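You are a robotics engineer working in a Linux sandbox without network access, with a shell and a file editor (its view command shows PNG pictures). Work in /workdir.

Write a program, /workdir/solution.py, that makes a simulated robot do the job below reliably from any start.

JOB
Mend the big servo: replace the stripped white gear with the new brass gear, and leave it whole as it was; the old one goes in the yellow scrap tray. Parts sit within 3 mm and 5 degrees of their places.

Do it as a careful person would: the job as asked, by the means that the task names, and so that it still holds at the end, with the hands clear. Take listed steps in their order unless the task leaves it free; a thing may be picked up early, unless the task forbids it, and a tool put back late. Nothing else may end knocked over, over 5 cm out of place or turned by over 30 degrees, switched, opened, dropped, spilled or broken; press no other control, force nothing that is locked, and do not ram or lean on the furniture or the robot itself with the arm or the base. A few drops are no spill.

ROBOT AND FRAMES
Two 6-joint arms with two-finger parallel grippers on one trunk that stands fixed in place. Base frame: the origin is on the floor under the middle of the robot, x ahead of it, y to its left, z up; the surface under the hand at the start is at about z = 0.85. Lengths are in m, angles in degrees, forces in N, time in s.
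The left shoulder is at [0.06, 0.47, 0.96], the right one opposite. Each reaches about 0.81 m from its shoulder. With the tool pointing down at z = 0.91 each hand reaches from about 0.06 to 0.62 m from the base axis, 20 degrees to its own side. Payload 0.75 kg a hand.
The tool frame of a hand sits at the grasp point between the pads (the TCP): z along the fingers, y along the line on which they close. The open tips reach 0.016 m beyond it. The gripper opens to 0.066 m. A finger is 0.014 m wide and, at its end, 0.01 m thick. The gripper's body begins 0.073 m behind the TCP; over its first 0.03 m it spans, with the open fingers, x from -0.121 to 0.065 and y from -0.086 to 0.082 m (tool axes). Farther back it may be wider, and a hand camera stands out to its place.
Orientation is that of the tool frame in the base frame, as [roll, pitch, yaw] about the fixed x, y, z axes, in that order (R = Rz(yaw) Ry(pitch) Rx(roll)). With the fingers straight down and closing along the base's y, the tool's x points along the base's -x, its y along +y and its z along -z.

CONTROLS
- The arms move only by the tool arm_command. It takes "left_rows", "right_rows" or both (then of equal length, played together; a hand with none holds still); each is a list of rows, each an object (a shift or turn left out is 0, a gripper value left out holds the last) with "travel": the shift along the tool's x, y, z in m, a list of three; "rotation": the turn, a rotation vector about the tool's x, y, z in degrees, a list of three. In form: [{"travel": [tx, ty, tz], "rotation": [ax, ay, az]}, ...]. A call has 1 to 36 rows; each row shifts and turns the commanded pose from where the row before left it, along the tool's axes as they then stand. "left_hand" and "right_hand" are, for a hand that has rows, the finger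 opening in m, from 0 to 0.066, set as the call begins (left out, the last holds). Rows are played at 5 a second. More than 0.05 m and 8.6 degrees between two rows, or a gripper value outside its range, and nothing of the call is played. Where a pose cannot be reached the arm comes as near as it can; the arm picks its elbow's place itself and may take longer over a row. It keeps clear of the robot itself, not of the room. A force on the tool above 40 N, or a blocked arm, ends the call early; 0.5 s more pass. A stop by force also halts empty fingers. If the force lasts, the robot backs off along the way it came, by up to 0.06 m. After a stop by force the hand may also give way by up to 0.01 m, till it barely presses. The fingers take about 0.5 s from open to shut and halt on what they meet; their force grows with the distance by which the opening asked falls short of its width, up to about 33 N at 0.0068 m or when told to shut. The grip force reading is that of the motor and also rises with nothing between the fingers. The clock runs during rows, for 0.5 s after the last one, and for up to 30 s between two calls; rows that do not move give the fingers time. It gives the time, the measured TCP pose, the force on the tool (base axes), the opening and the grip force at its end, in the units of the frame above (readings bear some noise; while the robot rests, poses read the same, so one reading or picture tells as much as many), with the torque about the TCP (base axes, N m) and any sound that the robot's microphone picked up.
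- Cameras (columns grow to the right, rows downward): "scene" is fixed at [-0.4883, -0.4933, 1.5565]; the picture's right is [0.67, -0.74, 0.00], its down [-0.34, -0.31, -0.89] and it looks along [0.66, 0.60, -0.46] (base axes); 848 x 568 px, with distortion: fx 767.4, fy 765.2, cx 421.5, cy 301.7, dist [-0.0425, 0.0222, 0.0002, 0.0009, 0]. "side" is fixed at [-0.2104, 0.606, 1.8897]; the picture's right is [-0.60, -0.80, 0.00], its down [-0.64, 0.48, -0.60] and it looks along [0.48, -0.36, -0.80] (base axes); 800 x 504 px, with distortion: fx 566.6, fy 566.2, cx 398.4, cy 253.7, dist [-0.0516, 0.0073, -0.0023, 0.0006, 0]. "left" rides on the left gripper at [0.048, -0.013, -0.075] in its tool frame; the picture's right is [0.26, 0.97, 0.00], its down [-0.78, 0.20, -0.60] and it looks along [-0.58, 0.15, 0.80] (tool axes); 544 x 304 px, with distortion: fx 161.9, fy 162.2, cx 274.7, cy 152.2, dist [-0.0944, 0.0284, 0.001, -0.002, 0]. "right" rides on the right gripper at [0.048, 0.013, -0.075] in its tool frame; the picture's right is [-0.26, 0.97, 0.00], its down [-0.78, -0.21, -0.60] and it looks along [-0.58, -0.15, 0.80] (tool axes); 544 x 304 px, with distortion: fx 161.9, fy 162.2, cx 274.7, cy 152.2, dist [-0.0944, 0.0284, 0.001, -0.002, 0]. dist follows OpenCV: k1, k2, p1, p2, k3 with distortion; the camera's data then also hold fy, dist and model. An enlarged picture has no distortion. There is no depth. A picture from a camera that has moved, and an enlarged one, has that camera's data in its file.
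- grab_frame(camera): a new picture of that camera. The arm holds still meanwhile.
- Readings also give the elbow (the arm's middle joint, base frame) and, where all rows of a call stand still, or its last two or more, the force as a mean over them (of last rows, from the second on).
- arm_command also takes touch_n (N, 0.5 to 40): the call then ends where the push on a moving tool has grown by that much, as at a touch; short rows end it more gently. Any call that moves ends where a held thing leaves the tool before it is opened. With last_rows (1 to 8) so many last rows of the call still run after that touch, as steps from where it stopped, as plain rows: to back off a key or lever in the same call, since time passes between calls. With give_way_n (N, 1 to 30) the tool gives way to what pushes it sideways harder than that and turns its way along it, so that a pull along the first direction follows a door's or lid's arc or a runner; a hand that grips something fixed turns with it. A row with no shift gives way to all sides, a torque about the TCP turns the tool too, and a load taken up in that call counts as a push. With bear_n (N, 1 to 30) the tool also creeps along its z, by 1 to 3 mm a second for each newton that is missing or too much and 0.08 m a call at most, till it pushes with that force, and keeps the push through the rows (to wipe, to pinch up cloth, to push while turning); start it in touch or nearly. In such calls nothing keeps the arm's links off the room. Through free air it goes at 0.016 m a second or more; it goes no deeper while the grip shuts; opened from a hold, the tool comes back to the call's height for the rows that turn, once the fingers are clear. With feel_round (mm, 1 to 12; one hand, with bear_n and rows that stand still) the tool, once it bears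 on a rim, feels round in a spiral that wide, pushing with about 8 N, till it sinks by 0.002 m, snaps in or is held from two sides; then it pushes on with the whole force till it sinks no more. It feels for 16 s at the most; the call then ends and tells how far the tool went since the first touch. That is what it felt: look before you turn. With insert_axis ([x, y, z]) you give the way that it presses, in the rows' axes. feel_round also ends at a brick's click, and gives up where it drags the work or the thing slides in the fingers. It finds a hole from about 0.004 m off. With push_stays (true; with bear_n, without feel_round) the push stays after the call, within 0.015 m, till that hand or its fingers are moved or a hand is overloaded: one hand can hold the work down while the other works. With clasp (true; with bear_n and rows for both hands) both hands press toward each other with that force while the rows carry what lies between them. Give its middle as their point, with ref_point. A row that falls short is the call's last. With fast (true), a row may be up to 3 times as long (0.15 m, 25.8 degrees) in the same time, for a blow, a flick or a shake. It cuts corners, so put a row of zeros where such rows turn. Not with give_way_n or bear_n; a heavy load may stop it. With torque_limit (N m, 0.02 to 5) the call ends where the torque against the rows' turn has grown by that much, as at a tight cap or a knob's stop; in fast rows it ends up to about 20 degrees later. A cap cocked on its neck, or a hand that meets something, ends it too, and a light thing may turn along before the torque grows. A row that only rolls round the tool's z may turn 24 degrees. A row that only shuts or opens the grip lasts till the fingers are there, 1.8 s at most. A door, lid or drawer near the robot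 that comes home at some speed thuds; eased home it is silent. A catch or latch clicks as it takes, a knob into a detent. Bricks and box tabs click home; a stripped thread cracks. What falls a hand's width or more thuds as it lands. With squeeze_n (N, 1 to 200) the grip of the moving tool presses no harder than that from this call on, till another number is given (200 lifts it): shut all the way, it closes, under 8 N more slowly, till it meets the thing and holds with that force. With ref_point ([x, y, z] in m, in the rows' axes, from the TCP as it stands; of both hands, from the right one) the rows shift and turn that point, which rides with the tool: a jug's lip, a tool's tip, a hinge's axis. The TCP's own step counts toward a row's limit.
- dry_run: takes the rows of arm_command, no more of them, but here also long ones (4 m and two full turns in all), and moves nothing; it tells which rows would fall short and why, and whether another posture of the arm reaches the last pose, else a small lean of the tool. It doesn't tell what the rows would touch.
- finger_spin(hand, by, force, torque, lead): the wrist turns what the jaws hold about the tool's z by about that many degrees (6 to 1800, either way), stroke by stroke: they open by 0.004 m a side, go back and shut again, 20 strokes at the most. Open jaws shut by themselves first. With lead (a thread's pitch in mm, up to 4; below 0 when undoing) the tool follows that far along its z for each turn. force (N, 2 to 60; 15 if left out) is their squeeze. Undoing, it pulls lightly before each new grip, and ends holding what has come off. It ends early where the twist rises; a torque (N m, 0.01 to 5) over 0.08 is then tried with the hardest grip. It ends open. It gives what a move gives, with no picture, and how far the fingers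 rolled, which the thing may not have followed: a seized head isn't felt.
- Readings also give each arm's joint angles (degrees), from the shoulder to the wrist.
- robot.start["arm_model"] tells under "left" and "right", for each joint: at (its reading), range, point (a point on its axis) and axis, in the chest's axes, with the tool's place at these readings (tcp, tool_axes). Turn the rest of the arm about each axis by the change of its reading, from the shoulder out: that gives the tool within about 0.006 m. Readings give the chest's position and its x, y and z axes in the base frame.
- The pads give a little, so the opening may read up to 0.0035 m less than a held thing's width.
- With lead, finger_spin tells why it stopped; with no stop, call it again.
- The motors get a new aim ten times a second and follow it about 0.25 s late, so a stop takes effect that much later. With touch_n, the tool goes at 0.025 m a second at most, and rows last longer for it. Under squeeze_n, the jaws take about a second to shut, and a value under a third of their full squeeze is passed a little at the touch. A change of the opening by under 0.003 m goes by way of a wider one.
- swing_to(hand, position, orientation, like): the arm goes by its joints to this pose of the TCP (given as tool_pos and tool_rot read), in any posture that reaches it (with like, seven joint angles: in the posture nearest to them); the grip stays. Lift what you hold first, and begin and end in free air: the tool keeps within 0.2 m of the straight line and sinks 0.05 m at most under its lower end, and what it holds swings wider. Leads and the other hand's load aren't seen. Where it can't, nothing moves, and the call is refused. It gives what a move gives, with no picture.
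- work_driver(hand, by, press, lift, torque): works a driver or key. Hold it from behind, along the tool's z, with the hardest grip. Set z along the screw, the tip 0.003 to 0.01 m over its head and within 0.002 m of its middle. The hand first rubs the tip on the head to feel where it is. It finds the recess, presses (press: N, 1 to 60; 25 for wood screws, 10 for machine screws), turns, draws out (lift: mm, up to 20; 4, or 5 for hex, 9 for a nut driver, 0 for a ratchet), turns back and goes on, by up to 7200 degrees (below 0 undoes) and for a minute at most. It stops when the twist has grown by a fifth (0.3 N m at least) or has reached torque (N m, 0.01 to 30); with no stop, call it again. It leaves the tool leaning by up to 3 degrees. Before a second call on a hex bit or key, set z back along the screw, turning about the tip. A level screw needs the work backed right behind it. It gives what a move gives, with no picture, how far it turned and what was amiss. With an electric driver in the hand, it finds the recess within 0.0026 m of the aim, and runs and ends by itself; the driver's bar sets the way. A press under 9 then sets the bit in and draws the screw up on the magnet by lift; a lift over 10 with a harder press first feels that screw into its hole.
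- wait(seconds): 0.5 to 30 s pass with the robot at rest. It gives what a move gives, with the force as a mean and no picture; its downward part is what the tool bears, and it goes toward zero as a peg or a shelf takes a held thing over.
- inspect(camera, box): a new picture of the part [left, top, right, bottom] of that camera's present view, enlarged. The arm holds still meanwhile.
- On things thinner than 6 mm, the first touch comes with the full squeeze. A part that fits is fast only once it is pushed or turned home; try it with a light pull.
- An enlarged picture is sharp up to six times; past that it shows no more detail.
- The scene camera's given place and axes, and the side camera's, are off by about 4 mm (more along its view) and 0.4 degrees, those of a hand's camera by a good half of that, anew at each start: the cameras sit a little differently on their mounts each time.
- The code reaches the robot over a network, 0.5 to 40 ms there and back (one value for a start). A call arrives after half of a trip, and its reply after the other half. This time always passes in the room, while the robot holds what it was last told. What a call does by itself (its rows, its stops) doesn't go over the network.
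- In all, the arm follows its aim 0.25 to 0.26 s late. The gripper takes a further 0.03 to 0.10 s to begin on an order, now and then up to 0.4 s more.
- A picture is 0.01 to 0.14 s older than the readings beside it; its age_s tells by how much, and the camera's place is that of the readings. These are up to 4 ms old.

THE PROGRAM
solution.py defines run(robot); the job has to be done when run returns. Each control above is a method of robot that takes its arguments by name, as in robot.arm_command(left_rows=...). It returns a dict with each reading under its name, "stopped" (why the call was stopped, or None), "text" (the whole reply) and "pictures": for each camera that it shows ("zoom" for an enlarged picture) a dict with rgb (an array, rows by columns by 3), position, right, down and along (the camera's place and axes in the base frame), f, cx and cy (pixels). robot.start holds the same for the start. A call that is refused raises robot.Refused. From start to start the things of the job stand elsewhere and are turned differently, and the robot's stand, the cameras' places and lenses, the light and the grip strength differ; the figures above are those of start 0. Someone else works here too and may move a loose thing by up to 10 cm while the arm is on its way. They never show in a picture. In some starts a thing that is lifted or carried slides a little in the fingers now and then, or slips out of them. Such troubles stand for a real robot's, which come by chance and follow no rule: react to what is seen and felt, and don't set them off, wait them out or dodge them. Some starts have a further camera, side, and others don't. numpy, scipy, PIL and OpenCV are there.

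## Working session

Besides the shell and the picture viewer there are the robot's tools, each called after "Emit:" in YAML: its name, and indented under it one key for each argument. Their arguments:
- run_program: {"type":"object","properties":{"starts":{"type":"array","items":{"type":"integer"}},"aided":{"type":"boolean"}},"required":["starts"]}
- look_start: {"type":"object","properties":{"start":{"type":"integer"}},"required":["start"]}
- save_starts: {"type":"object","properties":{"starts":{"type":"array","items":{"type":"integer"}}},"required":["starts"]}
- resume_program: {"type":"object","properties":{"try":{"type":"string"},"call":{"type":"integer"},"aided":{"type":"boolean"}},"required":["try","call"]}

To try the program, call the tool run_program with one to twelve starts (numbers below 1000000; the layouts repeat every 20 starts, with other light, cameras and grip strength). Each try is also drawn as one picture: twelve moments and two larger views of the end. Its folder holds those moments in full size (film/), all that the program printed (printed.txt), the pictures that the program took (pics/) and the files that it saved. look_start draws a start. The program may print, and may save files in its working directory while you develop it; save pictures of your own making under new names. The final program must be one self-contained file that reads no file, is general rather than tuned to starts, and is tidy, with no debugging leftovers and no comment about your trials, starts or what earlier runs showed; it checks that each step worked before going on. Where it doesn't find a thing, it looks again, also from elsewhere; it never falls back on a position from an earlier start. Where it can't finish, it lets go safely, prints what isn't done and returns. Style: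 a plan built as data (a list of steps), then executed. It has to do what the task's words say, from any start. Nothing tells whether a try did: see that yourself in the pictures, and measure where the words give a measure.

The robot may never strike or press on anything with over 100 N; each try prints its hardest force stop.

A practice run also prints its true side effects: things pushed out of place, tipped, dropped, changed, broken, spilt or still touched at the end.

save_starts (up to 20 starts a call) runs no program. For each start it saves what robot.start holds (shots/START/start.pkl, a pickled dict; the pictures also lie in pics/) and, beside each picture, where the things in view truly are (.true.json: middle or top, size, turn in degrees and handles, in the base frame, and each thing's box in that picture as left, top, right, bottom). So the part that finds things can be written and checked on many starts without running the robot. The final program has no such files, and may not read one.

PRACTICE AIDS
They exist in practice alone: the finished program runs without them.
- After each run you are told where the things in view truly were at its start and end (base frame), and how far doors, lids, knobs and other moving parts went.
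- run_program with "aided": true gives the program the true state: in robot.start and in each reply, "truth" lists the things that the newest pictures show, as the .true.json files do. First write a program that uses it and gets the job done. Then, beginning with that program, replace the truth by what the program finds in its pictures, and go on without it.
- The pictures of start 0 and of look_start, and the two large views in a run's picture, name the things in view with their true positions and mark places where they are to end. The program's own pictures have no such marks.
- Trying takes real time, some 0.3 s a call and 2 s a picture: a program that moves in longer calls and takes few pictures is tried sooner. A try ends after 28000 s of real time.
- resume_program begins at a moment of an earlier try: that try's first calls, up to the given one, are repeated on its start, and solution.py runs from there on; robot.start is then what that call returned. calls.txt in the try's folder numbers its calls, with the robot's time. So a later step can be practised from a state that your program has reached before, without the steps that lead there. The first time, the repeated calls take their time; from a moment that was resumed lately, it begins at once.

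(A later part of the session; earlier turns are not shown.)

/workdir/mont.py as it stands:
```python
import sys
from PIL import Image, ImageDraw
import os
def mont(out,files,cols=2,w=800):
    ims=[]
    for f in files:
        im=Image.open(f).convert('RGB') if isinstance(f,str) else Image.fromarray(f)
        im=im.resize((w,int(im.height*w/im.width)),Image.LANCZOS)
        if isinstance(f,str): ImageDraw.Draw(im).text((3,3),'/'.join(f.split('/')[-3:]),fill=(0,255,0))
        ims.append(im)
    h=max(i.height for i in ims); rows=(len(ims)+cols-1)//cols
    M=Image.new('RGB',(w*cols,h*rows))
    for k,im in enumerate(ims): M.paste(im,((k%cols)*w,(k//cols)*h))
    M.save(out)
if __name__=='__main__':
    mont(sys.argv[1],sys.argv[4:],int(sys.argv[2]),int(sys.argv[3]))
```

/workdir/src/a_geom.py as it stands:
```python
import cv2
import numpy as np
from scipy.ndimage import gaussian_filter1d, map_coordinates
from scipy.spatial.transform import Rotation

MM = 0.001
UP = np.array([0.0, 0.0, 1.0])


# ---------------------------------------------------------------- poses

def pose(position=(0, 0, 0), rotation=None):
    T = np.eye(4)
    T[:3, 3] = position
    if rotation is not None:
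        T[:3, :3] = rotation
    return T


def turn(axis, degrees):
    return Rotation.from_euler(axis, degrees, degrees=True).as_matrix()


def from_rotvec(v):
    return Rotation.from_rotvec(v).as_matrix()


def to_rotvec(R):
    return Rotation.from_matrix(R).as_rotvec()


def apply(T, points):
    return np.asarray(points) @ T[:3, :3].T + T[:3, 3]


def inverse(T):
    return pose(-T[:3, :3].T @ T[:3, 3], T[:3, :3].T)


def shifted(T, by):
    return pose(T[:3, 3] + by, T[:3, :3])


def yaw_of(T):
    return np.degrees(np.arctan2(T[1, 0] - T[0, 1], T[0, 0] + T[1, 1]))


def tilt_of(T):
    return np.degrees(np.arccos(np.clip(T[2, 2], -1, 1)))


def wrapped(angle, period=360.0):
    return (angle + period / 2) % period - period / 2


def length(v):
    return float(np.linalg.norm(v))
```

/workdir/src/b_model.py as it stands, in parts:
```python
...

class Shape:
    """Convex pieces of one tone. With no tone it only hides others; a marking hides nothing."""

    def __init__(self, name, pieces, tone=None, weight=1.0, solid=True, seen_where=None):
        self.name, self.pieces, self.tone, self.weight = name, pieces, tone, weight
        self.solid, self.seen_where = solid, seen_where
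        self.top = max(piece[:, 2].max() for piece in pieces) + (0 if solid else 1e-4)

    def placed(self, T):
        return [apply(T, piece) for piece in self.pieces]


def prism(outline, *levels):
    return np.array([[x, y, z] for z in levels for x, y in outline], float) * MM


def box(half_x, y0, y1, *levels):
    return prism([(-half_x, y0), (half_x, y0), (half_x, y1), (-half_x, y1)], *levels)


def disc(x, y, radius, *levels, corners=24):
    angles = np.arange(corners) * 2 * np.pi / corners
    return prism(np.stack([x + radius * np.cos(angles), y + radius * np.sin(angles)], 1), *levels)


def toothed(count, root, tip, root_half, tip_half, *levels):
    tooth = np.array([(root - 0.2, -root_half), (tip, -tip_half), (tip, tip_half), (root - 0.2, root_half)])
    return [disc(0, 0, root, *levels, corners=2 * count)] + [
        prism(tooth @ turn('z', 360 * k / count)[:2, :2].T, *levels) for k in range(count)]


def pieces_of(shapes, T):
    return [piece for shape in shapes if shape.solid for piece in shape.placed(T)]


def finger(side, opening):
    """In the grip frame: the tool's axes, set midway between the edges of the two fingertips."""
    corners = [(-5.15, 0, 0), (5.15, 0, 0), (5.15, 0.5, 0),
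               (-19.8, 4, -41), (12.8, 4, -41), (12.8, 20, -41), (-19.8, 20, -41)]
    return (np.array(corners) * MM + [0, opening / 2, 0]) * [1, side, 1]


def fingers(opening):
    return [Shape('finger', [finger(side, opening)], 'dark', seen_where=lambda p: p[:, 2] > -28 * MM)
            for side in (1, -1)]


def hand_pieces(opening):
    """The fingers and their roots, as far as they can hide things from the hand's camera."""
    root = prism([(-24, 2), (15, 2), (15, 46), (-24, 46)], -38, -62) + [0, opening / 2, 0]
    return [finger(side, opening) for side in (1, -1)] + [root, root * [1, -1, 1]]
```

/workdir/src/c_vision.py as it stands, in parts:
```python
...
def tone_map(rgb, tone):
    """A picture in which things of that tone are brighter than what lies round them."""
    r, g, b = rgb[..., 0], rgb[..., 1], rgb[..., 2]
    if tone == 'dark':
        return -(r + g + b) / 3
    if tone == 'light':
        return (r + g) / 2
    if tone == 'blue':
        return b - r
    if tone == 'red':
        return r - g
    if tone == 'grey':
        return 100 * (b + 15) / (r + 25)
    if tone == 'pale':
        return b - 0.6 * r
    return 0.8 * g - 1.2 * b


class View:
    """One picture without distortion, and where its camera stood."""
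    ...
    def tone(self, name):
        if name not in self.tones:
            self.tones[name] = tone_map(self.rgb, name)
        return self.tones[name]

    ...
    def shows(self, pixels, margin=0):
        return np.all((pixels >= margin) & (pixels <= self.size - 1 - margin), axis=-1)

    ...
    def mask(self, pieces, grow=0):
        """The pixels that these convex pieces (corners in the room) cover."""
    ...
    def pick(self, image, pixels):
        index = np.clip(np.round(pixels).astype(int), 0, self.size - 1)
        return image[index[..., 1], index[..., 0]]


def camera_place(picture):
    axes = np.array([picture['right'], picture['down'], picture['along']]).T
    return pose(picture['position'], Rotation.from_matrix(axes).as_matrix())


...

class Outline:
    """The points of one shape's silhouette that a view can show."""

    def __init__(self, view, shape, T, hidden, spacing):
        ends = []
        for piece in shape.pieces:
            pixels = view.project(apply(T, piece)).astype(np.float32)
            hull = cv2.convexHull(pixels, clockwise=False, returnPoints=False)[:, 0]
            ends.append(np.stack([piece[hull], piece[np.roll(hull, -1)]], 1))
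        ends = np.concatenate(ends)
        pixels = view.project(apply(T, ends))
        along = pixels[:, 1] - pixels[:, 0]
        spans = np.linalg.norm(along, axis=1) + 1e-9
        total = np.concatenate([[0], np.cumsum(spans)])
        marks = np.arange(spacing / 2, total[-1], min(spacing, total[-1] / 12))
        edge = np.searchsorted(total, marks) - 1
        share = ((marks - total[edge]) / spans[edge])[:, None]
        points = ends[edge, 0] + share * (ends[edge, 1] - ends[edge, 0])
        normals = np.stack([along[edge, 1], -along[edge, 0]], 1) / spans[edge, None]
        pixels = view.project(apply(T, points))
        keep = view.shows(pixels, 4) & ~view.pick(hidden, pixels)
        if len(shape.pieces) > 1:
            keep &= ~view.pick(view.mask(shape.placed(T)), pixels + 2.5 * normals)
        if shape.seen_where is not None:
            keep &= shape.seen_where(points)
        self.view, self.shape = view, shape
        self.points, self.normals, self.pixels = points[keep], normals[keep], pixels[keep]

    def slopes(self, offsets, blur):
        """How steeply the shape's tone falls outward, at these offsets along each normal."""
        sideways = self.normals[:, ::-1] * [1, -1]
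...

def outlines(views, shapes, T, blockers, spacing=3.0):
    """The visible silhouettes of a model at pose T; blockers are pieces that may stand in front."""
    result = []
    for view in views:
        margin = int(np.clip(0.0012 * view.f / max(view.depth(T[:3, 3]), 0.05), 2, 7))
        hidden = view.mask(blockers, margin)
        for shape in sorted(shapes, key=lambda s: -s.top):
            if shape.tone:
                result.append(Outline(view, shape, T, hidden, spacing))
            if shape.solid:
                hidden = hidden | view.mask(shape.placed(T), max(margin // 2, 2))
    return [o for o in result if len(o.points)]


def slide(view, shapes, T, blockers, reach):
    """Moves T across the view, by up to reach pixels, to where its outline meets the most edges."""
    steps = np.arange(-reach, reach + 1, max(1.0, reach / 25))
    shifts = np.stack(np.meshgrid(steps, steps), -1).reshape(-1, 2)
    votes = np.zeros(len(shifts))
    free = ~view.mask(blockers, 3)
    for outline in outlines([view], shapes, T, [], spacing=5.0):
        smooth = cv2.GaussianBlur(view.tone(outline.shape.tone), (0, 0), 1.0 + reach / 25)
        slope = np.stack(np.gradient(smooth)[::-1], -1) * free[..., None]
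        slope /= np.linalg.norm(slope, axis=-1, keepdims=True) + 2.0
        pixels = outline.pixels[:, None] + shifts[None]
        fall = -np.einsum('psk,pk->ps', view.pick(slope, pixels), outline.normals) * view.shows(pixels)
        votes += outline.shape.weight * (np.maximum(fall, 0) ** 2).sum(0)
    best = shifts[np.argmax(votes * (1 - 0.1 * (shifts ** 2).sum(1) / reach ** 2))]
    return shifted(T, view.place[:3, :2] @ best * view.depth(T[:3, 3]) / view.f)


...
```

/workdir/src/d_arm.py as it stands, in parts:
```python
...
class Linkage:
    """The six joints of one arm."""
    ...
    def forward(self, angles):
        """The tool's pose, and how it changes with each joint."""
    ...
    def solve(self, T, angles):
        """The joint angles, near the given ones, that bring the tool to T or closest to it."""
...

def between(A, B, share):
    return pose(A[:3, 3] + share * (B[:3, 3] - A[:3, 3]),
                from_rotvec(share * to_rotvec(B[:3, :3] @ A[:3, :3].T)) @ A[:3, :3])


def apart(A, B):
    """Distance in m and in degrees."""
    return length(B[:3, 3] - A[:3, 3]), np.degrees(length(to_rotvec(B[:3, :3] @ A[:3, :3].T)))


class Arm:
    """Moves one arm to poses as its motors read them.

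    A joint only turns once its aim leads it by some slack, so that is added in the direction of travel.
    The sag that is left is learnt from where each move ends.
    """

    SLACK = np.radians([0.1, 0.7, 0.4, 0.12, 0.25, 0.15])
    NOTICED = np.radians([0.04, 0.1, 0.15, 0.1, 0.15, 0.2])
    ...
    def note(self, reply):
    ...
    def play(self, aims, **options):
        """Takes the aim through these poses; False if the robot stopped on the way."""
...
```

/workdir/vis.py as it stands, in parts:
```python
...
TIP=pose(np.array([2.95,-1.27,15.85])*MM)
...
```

View /workdir/v/a.png

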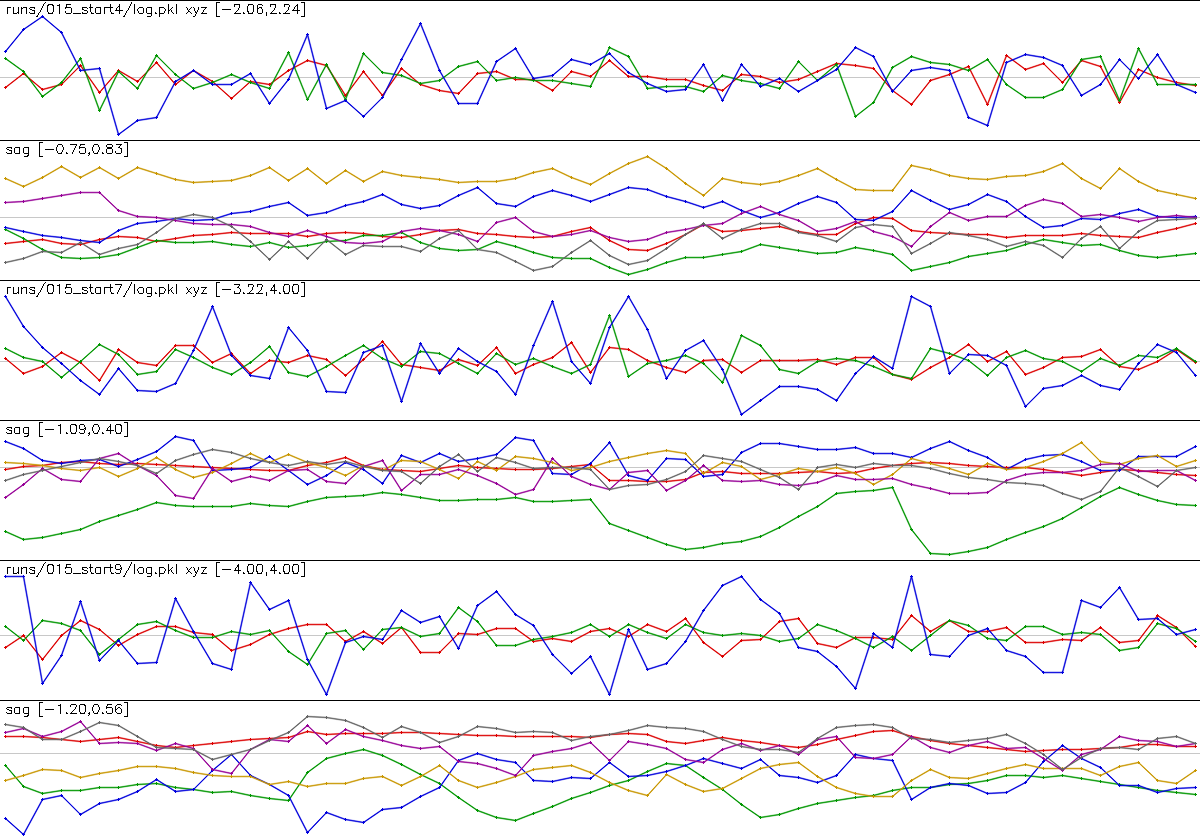

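```bash
cd /workdir
cat > an.py <<'EOF'
from vis import *
exec(open('src/d_arm.py').read())
st=pickle.load(open('shots/0/start.pkl','rb')); m=st['arm_model']['left']
print(m['range'],'\n',np.array(m['point']),m['tcp'])
K=Linkage(m,pose([0,0,.96])); DOWN=np.diag([-1.,1,-1])
def elbow(p,R):
    T=pose(p,R)@inverse(TIP); az=-np.arctan2(p[1]-.47,p[0]-.06)
    q=K.solve(T,np.radians([np.degrees(az),30,60,0,90,110])); d=apart(K.forward(q)[0],T)
    return np.degrees(q) if d[0]<1e-3 else np.full(6,np.nan)
for n in range(20):
    T={}
    for f in glob.glob(f'shots/{n}/pics/*.true.json'): T.update({t['name']:t for t in json.load(open(f))['things']})
    s=np.array(T['black gear cover']['centre']); b=np.array(T['new brass gear']['centre']); tr=np.array(T['scrap tray']['top']); lf=T['big servo leaflet']
    print(n,s[:2]*1000,'brass',(b-s)[:2]*1000,'d',round(length(b[:2]-[.06,.47]),3),'tray',round(length(tr[:2]-[.06,.47]),3),'leaf',(np.array(lf['centre'])-s)[:2]*1000,lf['yaw'],np.array(st['left_tool_pos']))  if 0 else print(n,(s[:2]*1000).astype(int),'brass',((b-s)[:2]*1000).astype(int),round(length(b[:2]-[.06,.47]),3),'tray',round(length(tr[:2]-[.06,.47]),3),'leaf',((np.array(lf['centre'])-s)[:2]*1000).astype(int),lf['yaw'])
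for s in ([.455,.08],[.305,.08],[.305,.23]):
  for lean in (0,10,20):
    R=turn('x',-lean)@turn('z',90)@DOWN
    print(s,lean,elbow(np.r_[s[0],s[1]-.019,.933],R),elbow(np.r_[s[0],s[1]-.019,.99],R)[2],elbow(np.r_[s[0]+.08,s[1],.862],R)[2],elbow(np.r_[s[0]+.08,s[1],.96],R)[2])
EOF
python an.py
```

```text
[[-175.0, 175.0], [-104.0, 70.0], [0.0, 0.0], [2.0, 178.0], [-175.0, 175.0], [-105.0, 126.0], [-175.0, 175.0]] 
 [[ 0.06  0.47 -0.05]
 [ 0.06  0.47  0.00]
 [ 0.06  0.47  0.00]
 [ 0.07  0.46  0.31]
 [ 0.23  0.34  0.33]
 [ 0.31  0.28  0.34]
 [ 0.31  0.28  0.23]] [0.3079, 0.2836, 0.1383]
0 [ 355  180] brass [-72  42] 0.334 tray 0.593 leaf [  21  374] -93.0
1 [ 305   80] brass [  36 -102] 0.567 tray 0.663 leaf [  30  382] -89.0
2 [ 355   80] brass [-59 111] 0.365 tray 0.583 leaf [  24  382] -89.0
3 [ 405   80] brass [ -33 -137] 0.612 tray 0.705 leaf [  16  365] -88.0
4 [ 355  230] brass [  96 -113] 0.527 tray 0.55 leaf [  16  392] -90.0
5 [ 455  230] brass [-64  58] 0.377 tray 0.608 leaf [  33  381] -93.0
6 [ 355  180] brass [ 76  99] 0.417 tray 0.593 leaf [  44  389] -90.0
7 [ 405   80] brass [ 82  64] 0.537 tray 0.705 leaf [  27  374] -91.0
8 [ 355   80] brass [-76 -73] 0.512 tray 0.682 leaf [  32  377] -92.0
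9 [ 455   80] brass [ -36 -118] 0.622 tray 0.73 leaf [  18  369] -94.0
10 [ 355  130] brass [  73 -154] 0.616 tray 0.637 leaf [  35  372] -92.0
11 [ 405  180] brass [ 87  70] 0.486 tray 0.619 leaf [  31  386] -92.0
12 [ 355  130] brass [ 82  28] 0.489 tray 0.637 leaf [  19  364] -93.0Traceback (most recent call last):
  File "/workdir/an.py", line 13, in <module>
    s=np.array(T['black gear cover']['centre']); b=np.array(T['new brass gear']['centre']); tr=np.array(T['scrap tray']['top']); lf=T['big servo leaflet']
                                                                                                                                    ~^^^^^^^^^^^^^^^^^^^^^
KeyError: 'big servo leaflet'
```

```bash
cd /workdir && python mont.py v/a.png 2 800 runs/015_start9/film/$(ls runs/015_start9/film | tail -1) shots/9/pics/000_side.png shots/2/pics/000_side.png shots/15/pics/000_side.png; ls runs/015_start9/film
```

```text
00_0s.png
01_6s.png
02_11s.png
03_23s.png
04_29s.png
05_34s.png
06_40s.png
07_46s.png
08_51s.png
09_63s.png
10_69s.png
11_72s.png
```

View /workdir/v/a.png

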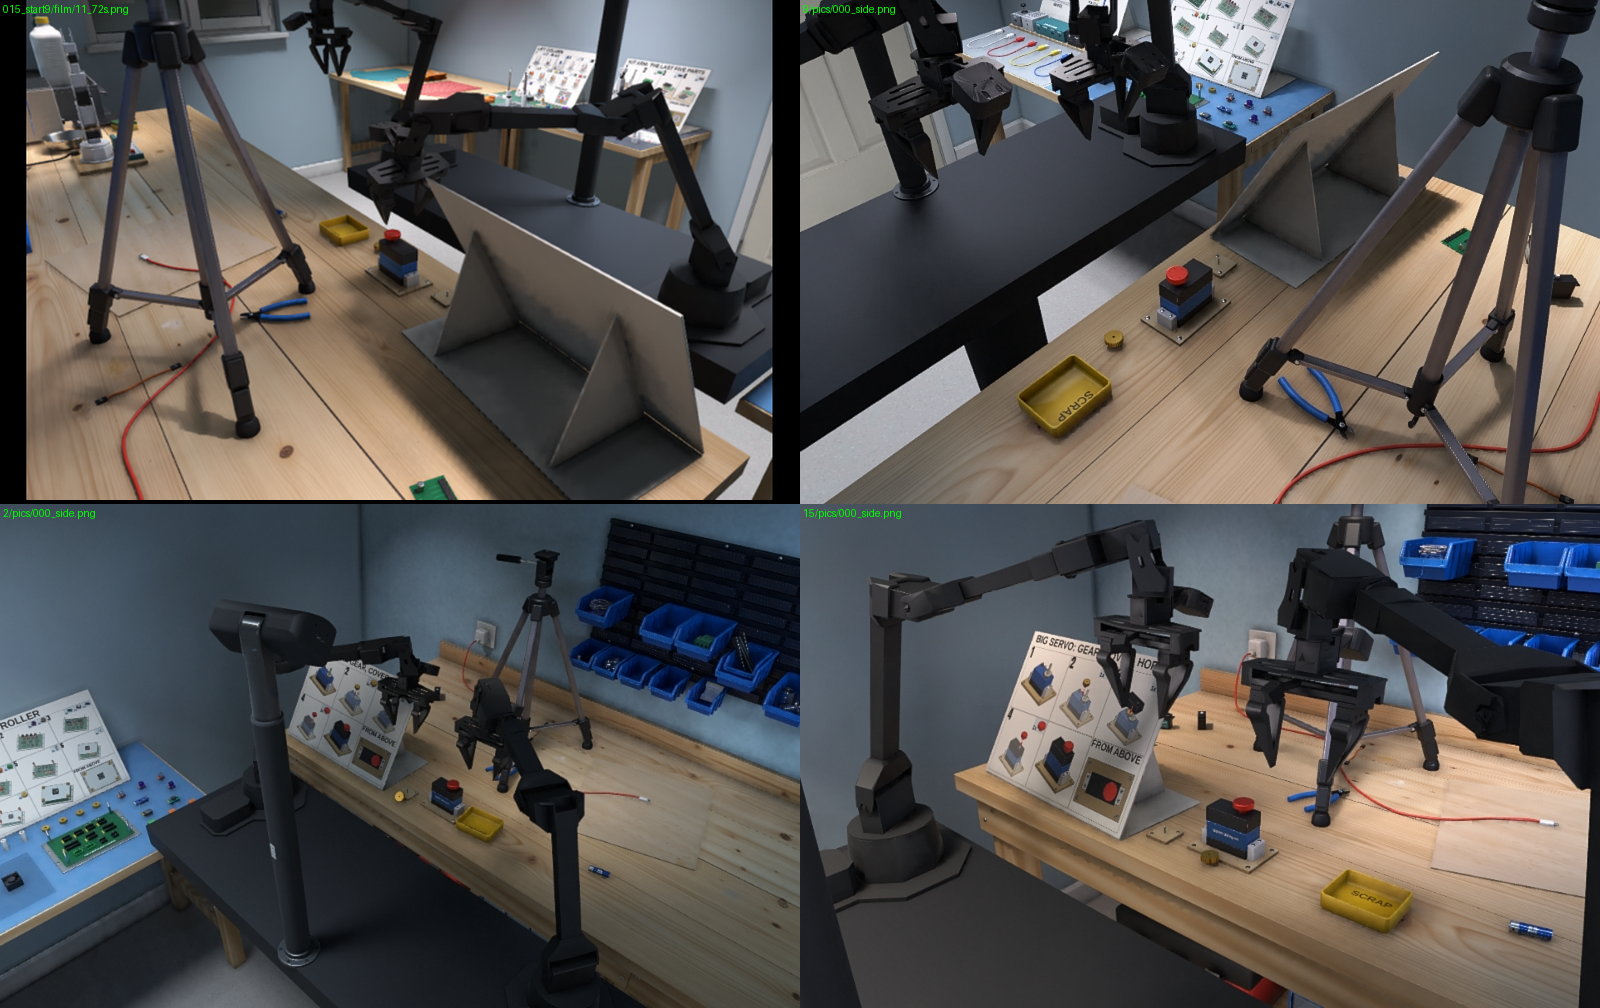

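```bash
cd /workdir && sed -i "s/lf=T\['big servo leaflet'\]/lf=T.get('big servo leaflet',dict(centre=s,yaw=0))/; s/for n in range(20):/for n in range(13,20):/" an.py && python an.py | tail -16
```

```text
13 [ 455   80] brass [ -24 -130] 0.639 tray 0.73 leaf [ 0  0] 0
14 [ 405  130] brass [-88 134] 0.329 tray 0.661 leaf [  43  390] -90.0
15 [ 405   80] brass [-51   5] 0.484 tray 0.705 leaf [  17  362] -94.0
16 [ 305  180] brass [ -13 -137] 0.486 tray 0.571 leaf [  15  382] -88.0
17 [ 405   80] brass [-57 -90] 0.56 tray 0.705 leaf [  43  389] -90.0
18 [ 355  180] brass [-74  45] 0.329 tray 0.593 leaf [  10  383] -89.0
19 [ 355   80] brass [ 102   46] 0.525 tray 0.682 leaf [  25  388] -89.0
[0.455, 0.08] 0 [  45.88   50.13   31.84    0.04   98.00  135.84] nan nan nan
[0.455, 0.08] 10 [  43.11   40.26   50.84    7.39   82.07  132.48] 36.68417148056643 27.734043242499972 nan
[0.455, 0.08] 20 [  40.18   34.21   63.48   16.21   69.83  126.18] 53.634729249580026 46.53806956686022 23.003208254556533
[0.305, 0.08] 0 [  59.02   24.67   76.72    0.03   78.58  148.98] 67.88255805068678 73.7328458923064 61.46566462846687
[0.305, 0.08] 10 [  56.53   18.73   86.79    6.04   66.20  144.45] 78.78395508803393 83.35850354992033 72.49748678972327
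[0.305, 0.08] 20 [  53.76   13.94   96.00   14.41   54.53  136.92] 88.679034783417 91.780328927089 82.13978740565753
[0.305, 0.23] 0 [  46.40    2.69  108.47    0.04   68.80  136.35] 100.72816310312544 103.99203831802862 93.77624750450538
[0.305, 0.23] 10 [ 41.89  -1.64 114.56   8.58  60.61 128.05] 106.85426892506194 109.38624477565548 99.39877124881409
[0.305, 0.23] 20 [ 36.81  -4.90 120.47  19.89  53.79 116.44] 112.96523182998172 114.25974570323638 104.81837729141884
```

```bash
cd /workdir
python - <<'EOF'
s=open('src/a_geom.py').read()
s=s.replace("from scipy.spatial.transform","from scipy.spatial import ConvexHull\nfrom scipy.spatial.transform")
s+='''def between(A, B, share):
    return pose(A[:3, 3] + share * (B[:3, 3] - A[:3, 3]),
                from_rotvec(share * to_rotvec(B[:3, :3] @ A[:3, :3].T)) @ A[:3, :3])


def apart(A, B):
    """Distance in m and in degrees."""
    return length(B[:3, 3] - A[:3, 3]), np.degrees(length(to_rotvec(B[:3, :3] @ A[:3, :3].T)))


def millimetres(*values):
    return np.array(values, float) * MM


'''
open('src/a_geom.py','w').write(s)
s=open('src/d_arm.py').read()
a=s.index("def between"); b=s.index("class Arm:")
s=s[:a]+s[b:]
open('src/d_arm.py','w').write(s)

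s=open('src/c_vision.py').read()
a=s.index("class Outline:"); b=s.index("        ends = []")
s=s[:a]+'''class Outline:
    """The points of one shape's silhouette that a view can show; others are (shape, pose) pairs round it."""

    def __init__(self, view, shape, T, others, spacing):
'''+s[b:]
a=s.index("        keep = view.shows(pixels, 4)"); b=s.index("        if shape.seen_where")
s=s[:a]+'''        keep = view.shows(pixels, 4)
        alike = [piece for other, place in others if other.tone == shape.tone and other.solid and shape.solid
                 for piece in other.placed(place)]
        if alike or len(shape.pieces) > 1:
            keep &= ~view.pick(view.mask(alike + shape.placed(T)), pixels + 2.5 * normals)
        across = normals @ view.place[:3, :2].T * 1.2 * MM
        probes = apply(T, points) + np.array([across, -across])
        for other, place in others:
            keep &= ~other.hides(place, view.place[:3, 3], probes.reshape(-1, 3)).reshape(2, -1).any(0)
'''+s[b:]
a=s.index("def outlines("); b=s.index("def slide(")
s=s[:a]+'''def outlines(views, shapes, T, others, spacing=3.0):
    """The visible silhouettes of a model at pose T."""
    lines = [Outline(view, shape, T, [(s, T) for s in shapes if s is not shape] + list(others), spacing)
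             for view in views for shape in shapes if shape.tone]
    return [line for line in lines if len(line.points)]


'''+s[b:]
s=s.replace("blockers","others")
s=s.replace("free = ~view.mask(others, 3)","free = ~view.mask([piece for shape, place in others if shape.name == 'finger' for piece in shape.placed(place)], 3)")
s=s.replace("""    if tone == 'grey':""","""    if tone == 'white':
        return 2 * np.minimum(r, b) - r
    if tone == 'grey':""")
s=s.replace("    fall = -np.einsum","    fall = -np.einsum")
open('src/c_vision.py','w').write(s)

s=open('src/b_model.py').read()
a=s.index("class Shape:"); b=s.index("def prism(")
s=s[:a]+'''class Shape:
    """Convex pieces of one tone. With no tone it only hides others; a flat marking hides nothing."""

    def __init__(self, name, pieces, tone=None, weight=1.0, seen_where=None):
        self.name, self.pieces, self.tone, self.weight, self.seen_where = name, pieces, tone, weight, seen_where
        corners = np.concatenate(pieces)
        self.solid = np.ptp(corners[:, 2]) > 0
        if self.solid:
            self.faces = np.unique(ConvexHull(corners).equations.round(7), axis=0)

    def placed(self, T):
        return [apply(T, piece) for piece in self.pieces]

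    def hides(self, T, eye, points):
        """Which of the points lie clearly behind this shape, when it stands at T."""
        if not self.solid:
            return np.zeros(len(points), bool)
        eye, points = apply(inverse(T), eye), apply(inverse(T), points)
        distance = np.linalg.norm(points - eye, axis=1)
        rate = (points - eye) @ self.faces[:, :3].T / distance[:, None]
        crossing = -(self.faces[:, :3] @ eye + self.faces[:, 3]) / np.where(abs(rate) > 1e-9, rate, 1e-9)
        enters = np.where(rate < -1e-9, crossing, 0).max(1)
        leaves = np.where(rate >= -1e-9, crossing, np.inf).min(1)
        return (enters < leaves) & (enters < distance - 3 * MM)


'''+s[b:]
a=s.index("def pieces_of"); b=s.index("def finger(")
s=s[:a]+'''def standing(shapes, T):
    return [(shape, T) for shape in shapes]


'''+s[b:]
a=s.index("def hand_pieces")
s=s[:a]+'''def finger_roots(opening):
    root = prism([(-24, 4), (15, 4), (15, 46), (-24, 46)], -38, -62) + [0, opening / 2, 0]
    return [Shape('finger', [root * [1, side, 1]]) for side in (1, -1)]


'''
open('src/b_model.py','w').write(s)
EOF
cat > src/b_parts.py <<'EOF'
# The servo's frame has its origin amid the top of the blue case, with the output shaft toward -y.
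# A loose part's frame has its origin amid its underside.

BENCH = -50 * MM
SHAFT = (0, -19)

MOUNT = ([Shape('block', [box(14.85, 38 * end, 50 * end, -20.2, -44)], 'pale') for end in (1, -1)]
         + [Shape('screw', [disc(32.3 * side, 52.1 * end, 3.4, -43.8)], 'grey') for side in (1, -1) for end in (1, -1)]
         + [Shape('case', [box(19, -38, 38, -0.1, -44)])])
WORKS = ([Shape('top', [box(18.7, -37.7, 37.7, 0)], 'blue', seen_where=lambda p: abs(p[:, 1]) < 37 * MM),
          Shape('pinion', [disc(0, 18.5, 4.3, 8.5, 15.5)], 'brass', 0.5),
          Shape('output gear', [disc(*SHAFT, 15, 0.5, 7.5)]),
          Shape('pin', [disc(0, 1, 1.5, 0, 18)])]
         + [Shape('dowel', [disc(14.2 * side, 33.2 * end, 1.8, 0, 3.8)], 'light') for side in (1, -1) for end in (1, -1)])
OUTPUT_SHAFT = [Shape('shaft', [disc(*SHAFT, 4, 7.5, 34)])]

COVER = [Shape('cover', [box(19, -38, 38, 0, 24)], 'dark')]
HORN = ([Shape('horn', [np.concatenate([disc(0, 0, 15.95, 8, 15, corners=48), disc(0, 0, 14.9, 16.1, corners=48)])], 'red'),
         Shape('hub', [disc(0, 0, 8, 0, 8)])]
        + [Shape('hole', [disc(12 * np.sin(a), 12 * np.cos(a), 0.9, 16.1, corners=12)], 'dark') for a in np.arange(6) * np.pi / 3])
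BRASS = [Shape('wheel', toothed(30, 11.8, 13.3, 0.85, 0.35, 8, 16), 'brass'),
         Shape('bore', [disc(0, 0, 1.85, 16)], 'dark'), Shape('small wheel', [disc(0, 0, 5.5, 0, 8)])]
WHITE = [Shape('wheel', [disc(0, 0, 12.9, 8, 16, corners=36)], 'white'), Shape('small wheel', [disc(0, 0, 5.5, 0, 8)])]


EOF
cat > src/e_hand.py <<'EOF'
# ---------------------------------------------------------------- the working hand

TIPS = pose(millimetres(3, -1.3, 16))


def grip_rotation(heading, lean):
    """Fingers down, the camera's side toward the heading, and the wrist leaning that way (or back, below 0)."""
    return turn('z', heading) @ turn('y', lean) @ np.diag([1.0, -1.0, -1.0])


class Hand:
    """The left hand, moved by its grip frame. What its camera sees corrects what the motors read."""

    def __init__(self, robot):
        self.robot, self.arm = robot, Arm(robot, 'left')
        self.lens = robot.start['pictures']['left']
        self.camera = inverse(self.arm.tool) @ camera_place(self.lens)
        self.tips, self.offset, self.twist = TIPS, np.zeros(3), np.eye(3)
        self.sounds = []

    @property
    def pose(self):
        T = self.arm.tool @ self.tips
        return pose(T[:3, 3] + self.offset, self.twist @ T[:3, :3])

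    @property
    def eye(self):
        return self.pose @ inverse(self.tips) @ self.camera

    def as_read(self, G):
        return pose(G[:3, 3] - self.offset, self.twist.T @ G[:3, :3]) @ inverse(self.tips)

    def correct(self, seen, true):
        """Takes up the error by which a fixed thing was seen off its place."""
        G, T = true @ inverse(seen) @ self.pose, self.arm.tool @ self.tips
        self.offset, self.twist = G[:3, 3] - T[:3, 3], G[:3, :3] @ T[:3, :3].T

    def shapes(self):
        return standing(fingers(self.arm.opening) + finger_roots(self.arm.opening), self.pose)

    def look(self, points=None, zoom=6.0):
        """A picture that holds these points, enlarged as far as they allow."""
        size = np.array(self.lens['rgb'].shape[1::-1], float)
        low, high = np.zeros(2), size
        if points is not None:
            local = apply(inverse(self.eye), np.reshape(points, (-1, 3)))
            flat = np.clip(local[:, :2] / np.maximum(local[:, 2:], 0.01), -1.8, 1.8)
            square = np.minimum((flat ** 2).sum(1, keepdims=True), 3.0)
            k1, k2 = self.lens.get('dist', [0, 0])[:2]
            pixels = self.lens['f'] * flat * (1 + k1 * square + k2 * square ** 2) + [self.lens['cx'], self.lens['cy']]
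            low, high = np.clip(pixels.min(0) - 6, 0, size), np.clip(pixels.max(0) + 6, 0, size)
            half = np.maximum(high - low, size / zoom) / 2
            middle = np.clip((low + high) / 2, half, size - half)
            low, high = middle - half, middle + half
        reply = self.robot.inspect(camera='left', box=[int(round(v)) for v in (*low, *high)])
        picture = reply['pictures']['zoom']
        self.arm.note(reply)
        return View(picture, self.eye @ inverse(self.arm.tool @ self.camera) @ camera_place(picture))

    def move(self, G, **options):
        return self.arm.move(self.as_read(G), **options)

    def reach(self, G, within=1.0 * MM, tries=4, **options):
        """Moves, and corrects until the hand is there; height may be off three times as far."""
        for _ in range(tries):
            self.move(G, **options)
            miss = G[:3, 3] - self.pose[:3, 3]
            if length(miss[:2]) < within and abs(miss[2]) < 3 * within and apart(G, self.pose)[1] < 1:
                return True
        return False

    def open_to(self, opening, rows=3):
        self.arm.play([self.arm.aim] * rows, left_hand=opening)


EOF
cat > build.sh <<'EOF'
#!/bin/sh
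# usage: build.sh [extra dev files]
cd /workdir && cat src/*.py "$@" > solution.py
EOF
chmod +x build.sh
cat > t.py <<'EOF'
def run(robot):
    h=Hand(robot)
    for b in ([200,50,350,200],[230,20,310,200],[200,100,350,130],[250,100,270,140]):
        r=robot.inspect(camera='left',box=b); z=r['pictures']['zoom']; print(b,z['rgb'].shape,z['f'],z['cx'],z['cy'],z['along'],robot.start['pictures']['left']['along'])
    print(r.keys()); print(r['text'])
    r=robot.grab_frame(camera='scene'); print(r.keys(), r['pictures'].keys())
    r=robot.wait(seconds=0.5); print(r.keys())
EOF
./build.sh t.py
```

```text
(no output)
```

Emit:
run_program:
  starts: [13]
  aided: true

```text
start 13: the program ran to its end; ended at 1 s after 6 calls; force stops 0; side effects: none; picture: runs/016_start13/film.png
truly, at the start (base frame, m): new brass gear middle [0.431, -0.05, 0.858], turned 19.0 degrees; black gear cover middle [0.455, 0.08, 0.912], turned -90.0 degrees; red servo horn middle [0.455, 0.061, 0.934], turned -90.0 degrees; scrap tray top [0.445, -0.15, 0.854], turned -90.0 degrees; yellow scrap tray middle [0.445, -0.15, 0.862], turned -90.0 degrees
truly, at the end (base frame, m): new brass gear middle [0.431, -0.05, 0.858], turned 19.0 degrees; black gear cover middle [0.455, 0.08, 0.912], turned -90.0 degrees; red servo horn middle [0.455, 0.061, 0.934], turned -90.0 degrees; scrap tray top [0.445, -0.15, 0.854], turned -90.0 degrees; yellow scrap tray middle [0.445, -0.15, 0.862], turned -90.0 degrees
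[200, 50, 350, 200] (307, 544, 3) 316.6 270.5 211.1 [ 0.573   0.1633 -0.8031] [ 0.5731  0.1632 -0.8031]
[230, 20, 310, 200] (307, 544, 3) 263.4 279.6 228.5 [ 0.573   0.1633 -0.8031] [ 0.5731  0.1632 -0.8031]
[200, 100, 350, 130] (307, 544, 3) 570.2 269.6 287.3 [ 0.573   0.1633 -0.8031] [ 0.5731  0.1632 -0.8031]
[250, 100, 270, 140] (307, 544, 3) 1226.0 384.3 399.5 [ 0.573   0.1633 -0.8031] [ 0.5731  0.1632 -0.8031]
dict_keys(['stopped', 'text', '7.57 times; it has an f, cx and cy of its own', 'truth', 'pictures'])
7.57 times; it has an f, cx and cy of its own
dict_keys(['stopped', 'text', 'taken', 'truth', 'pictures']) dict_keys(['scene'])
dict_keys(['stopped', 'text', 't', 'left_tool_pos', 'left_tool_rot', 'left_wrist_force', 'left_mean force', 'left_torque', 'left_gripper_width', 'left_finger_force', 'left_joint angles', 'left_elbow', 'right_tool_pos', 'right_tool_rot', 'right_wrist_force', 'right_mean force', 'right_torque', 'right_gripper_width', 'right_finger_force', 'right_joint angles', 'right_elbow', 'chest position', 'chest axes', 'truth', 'pictures'])
```

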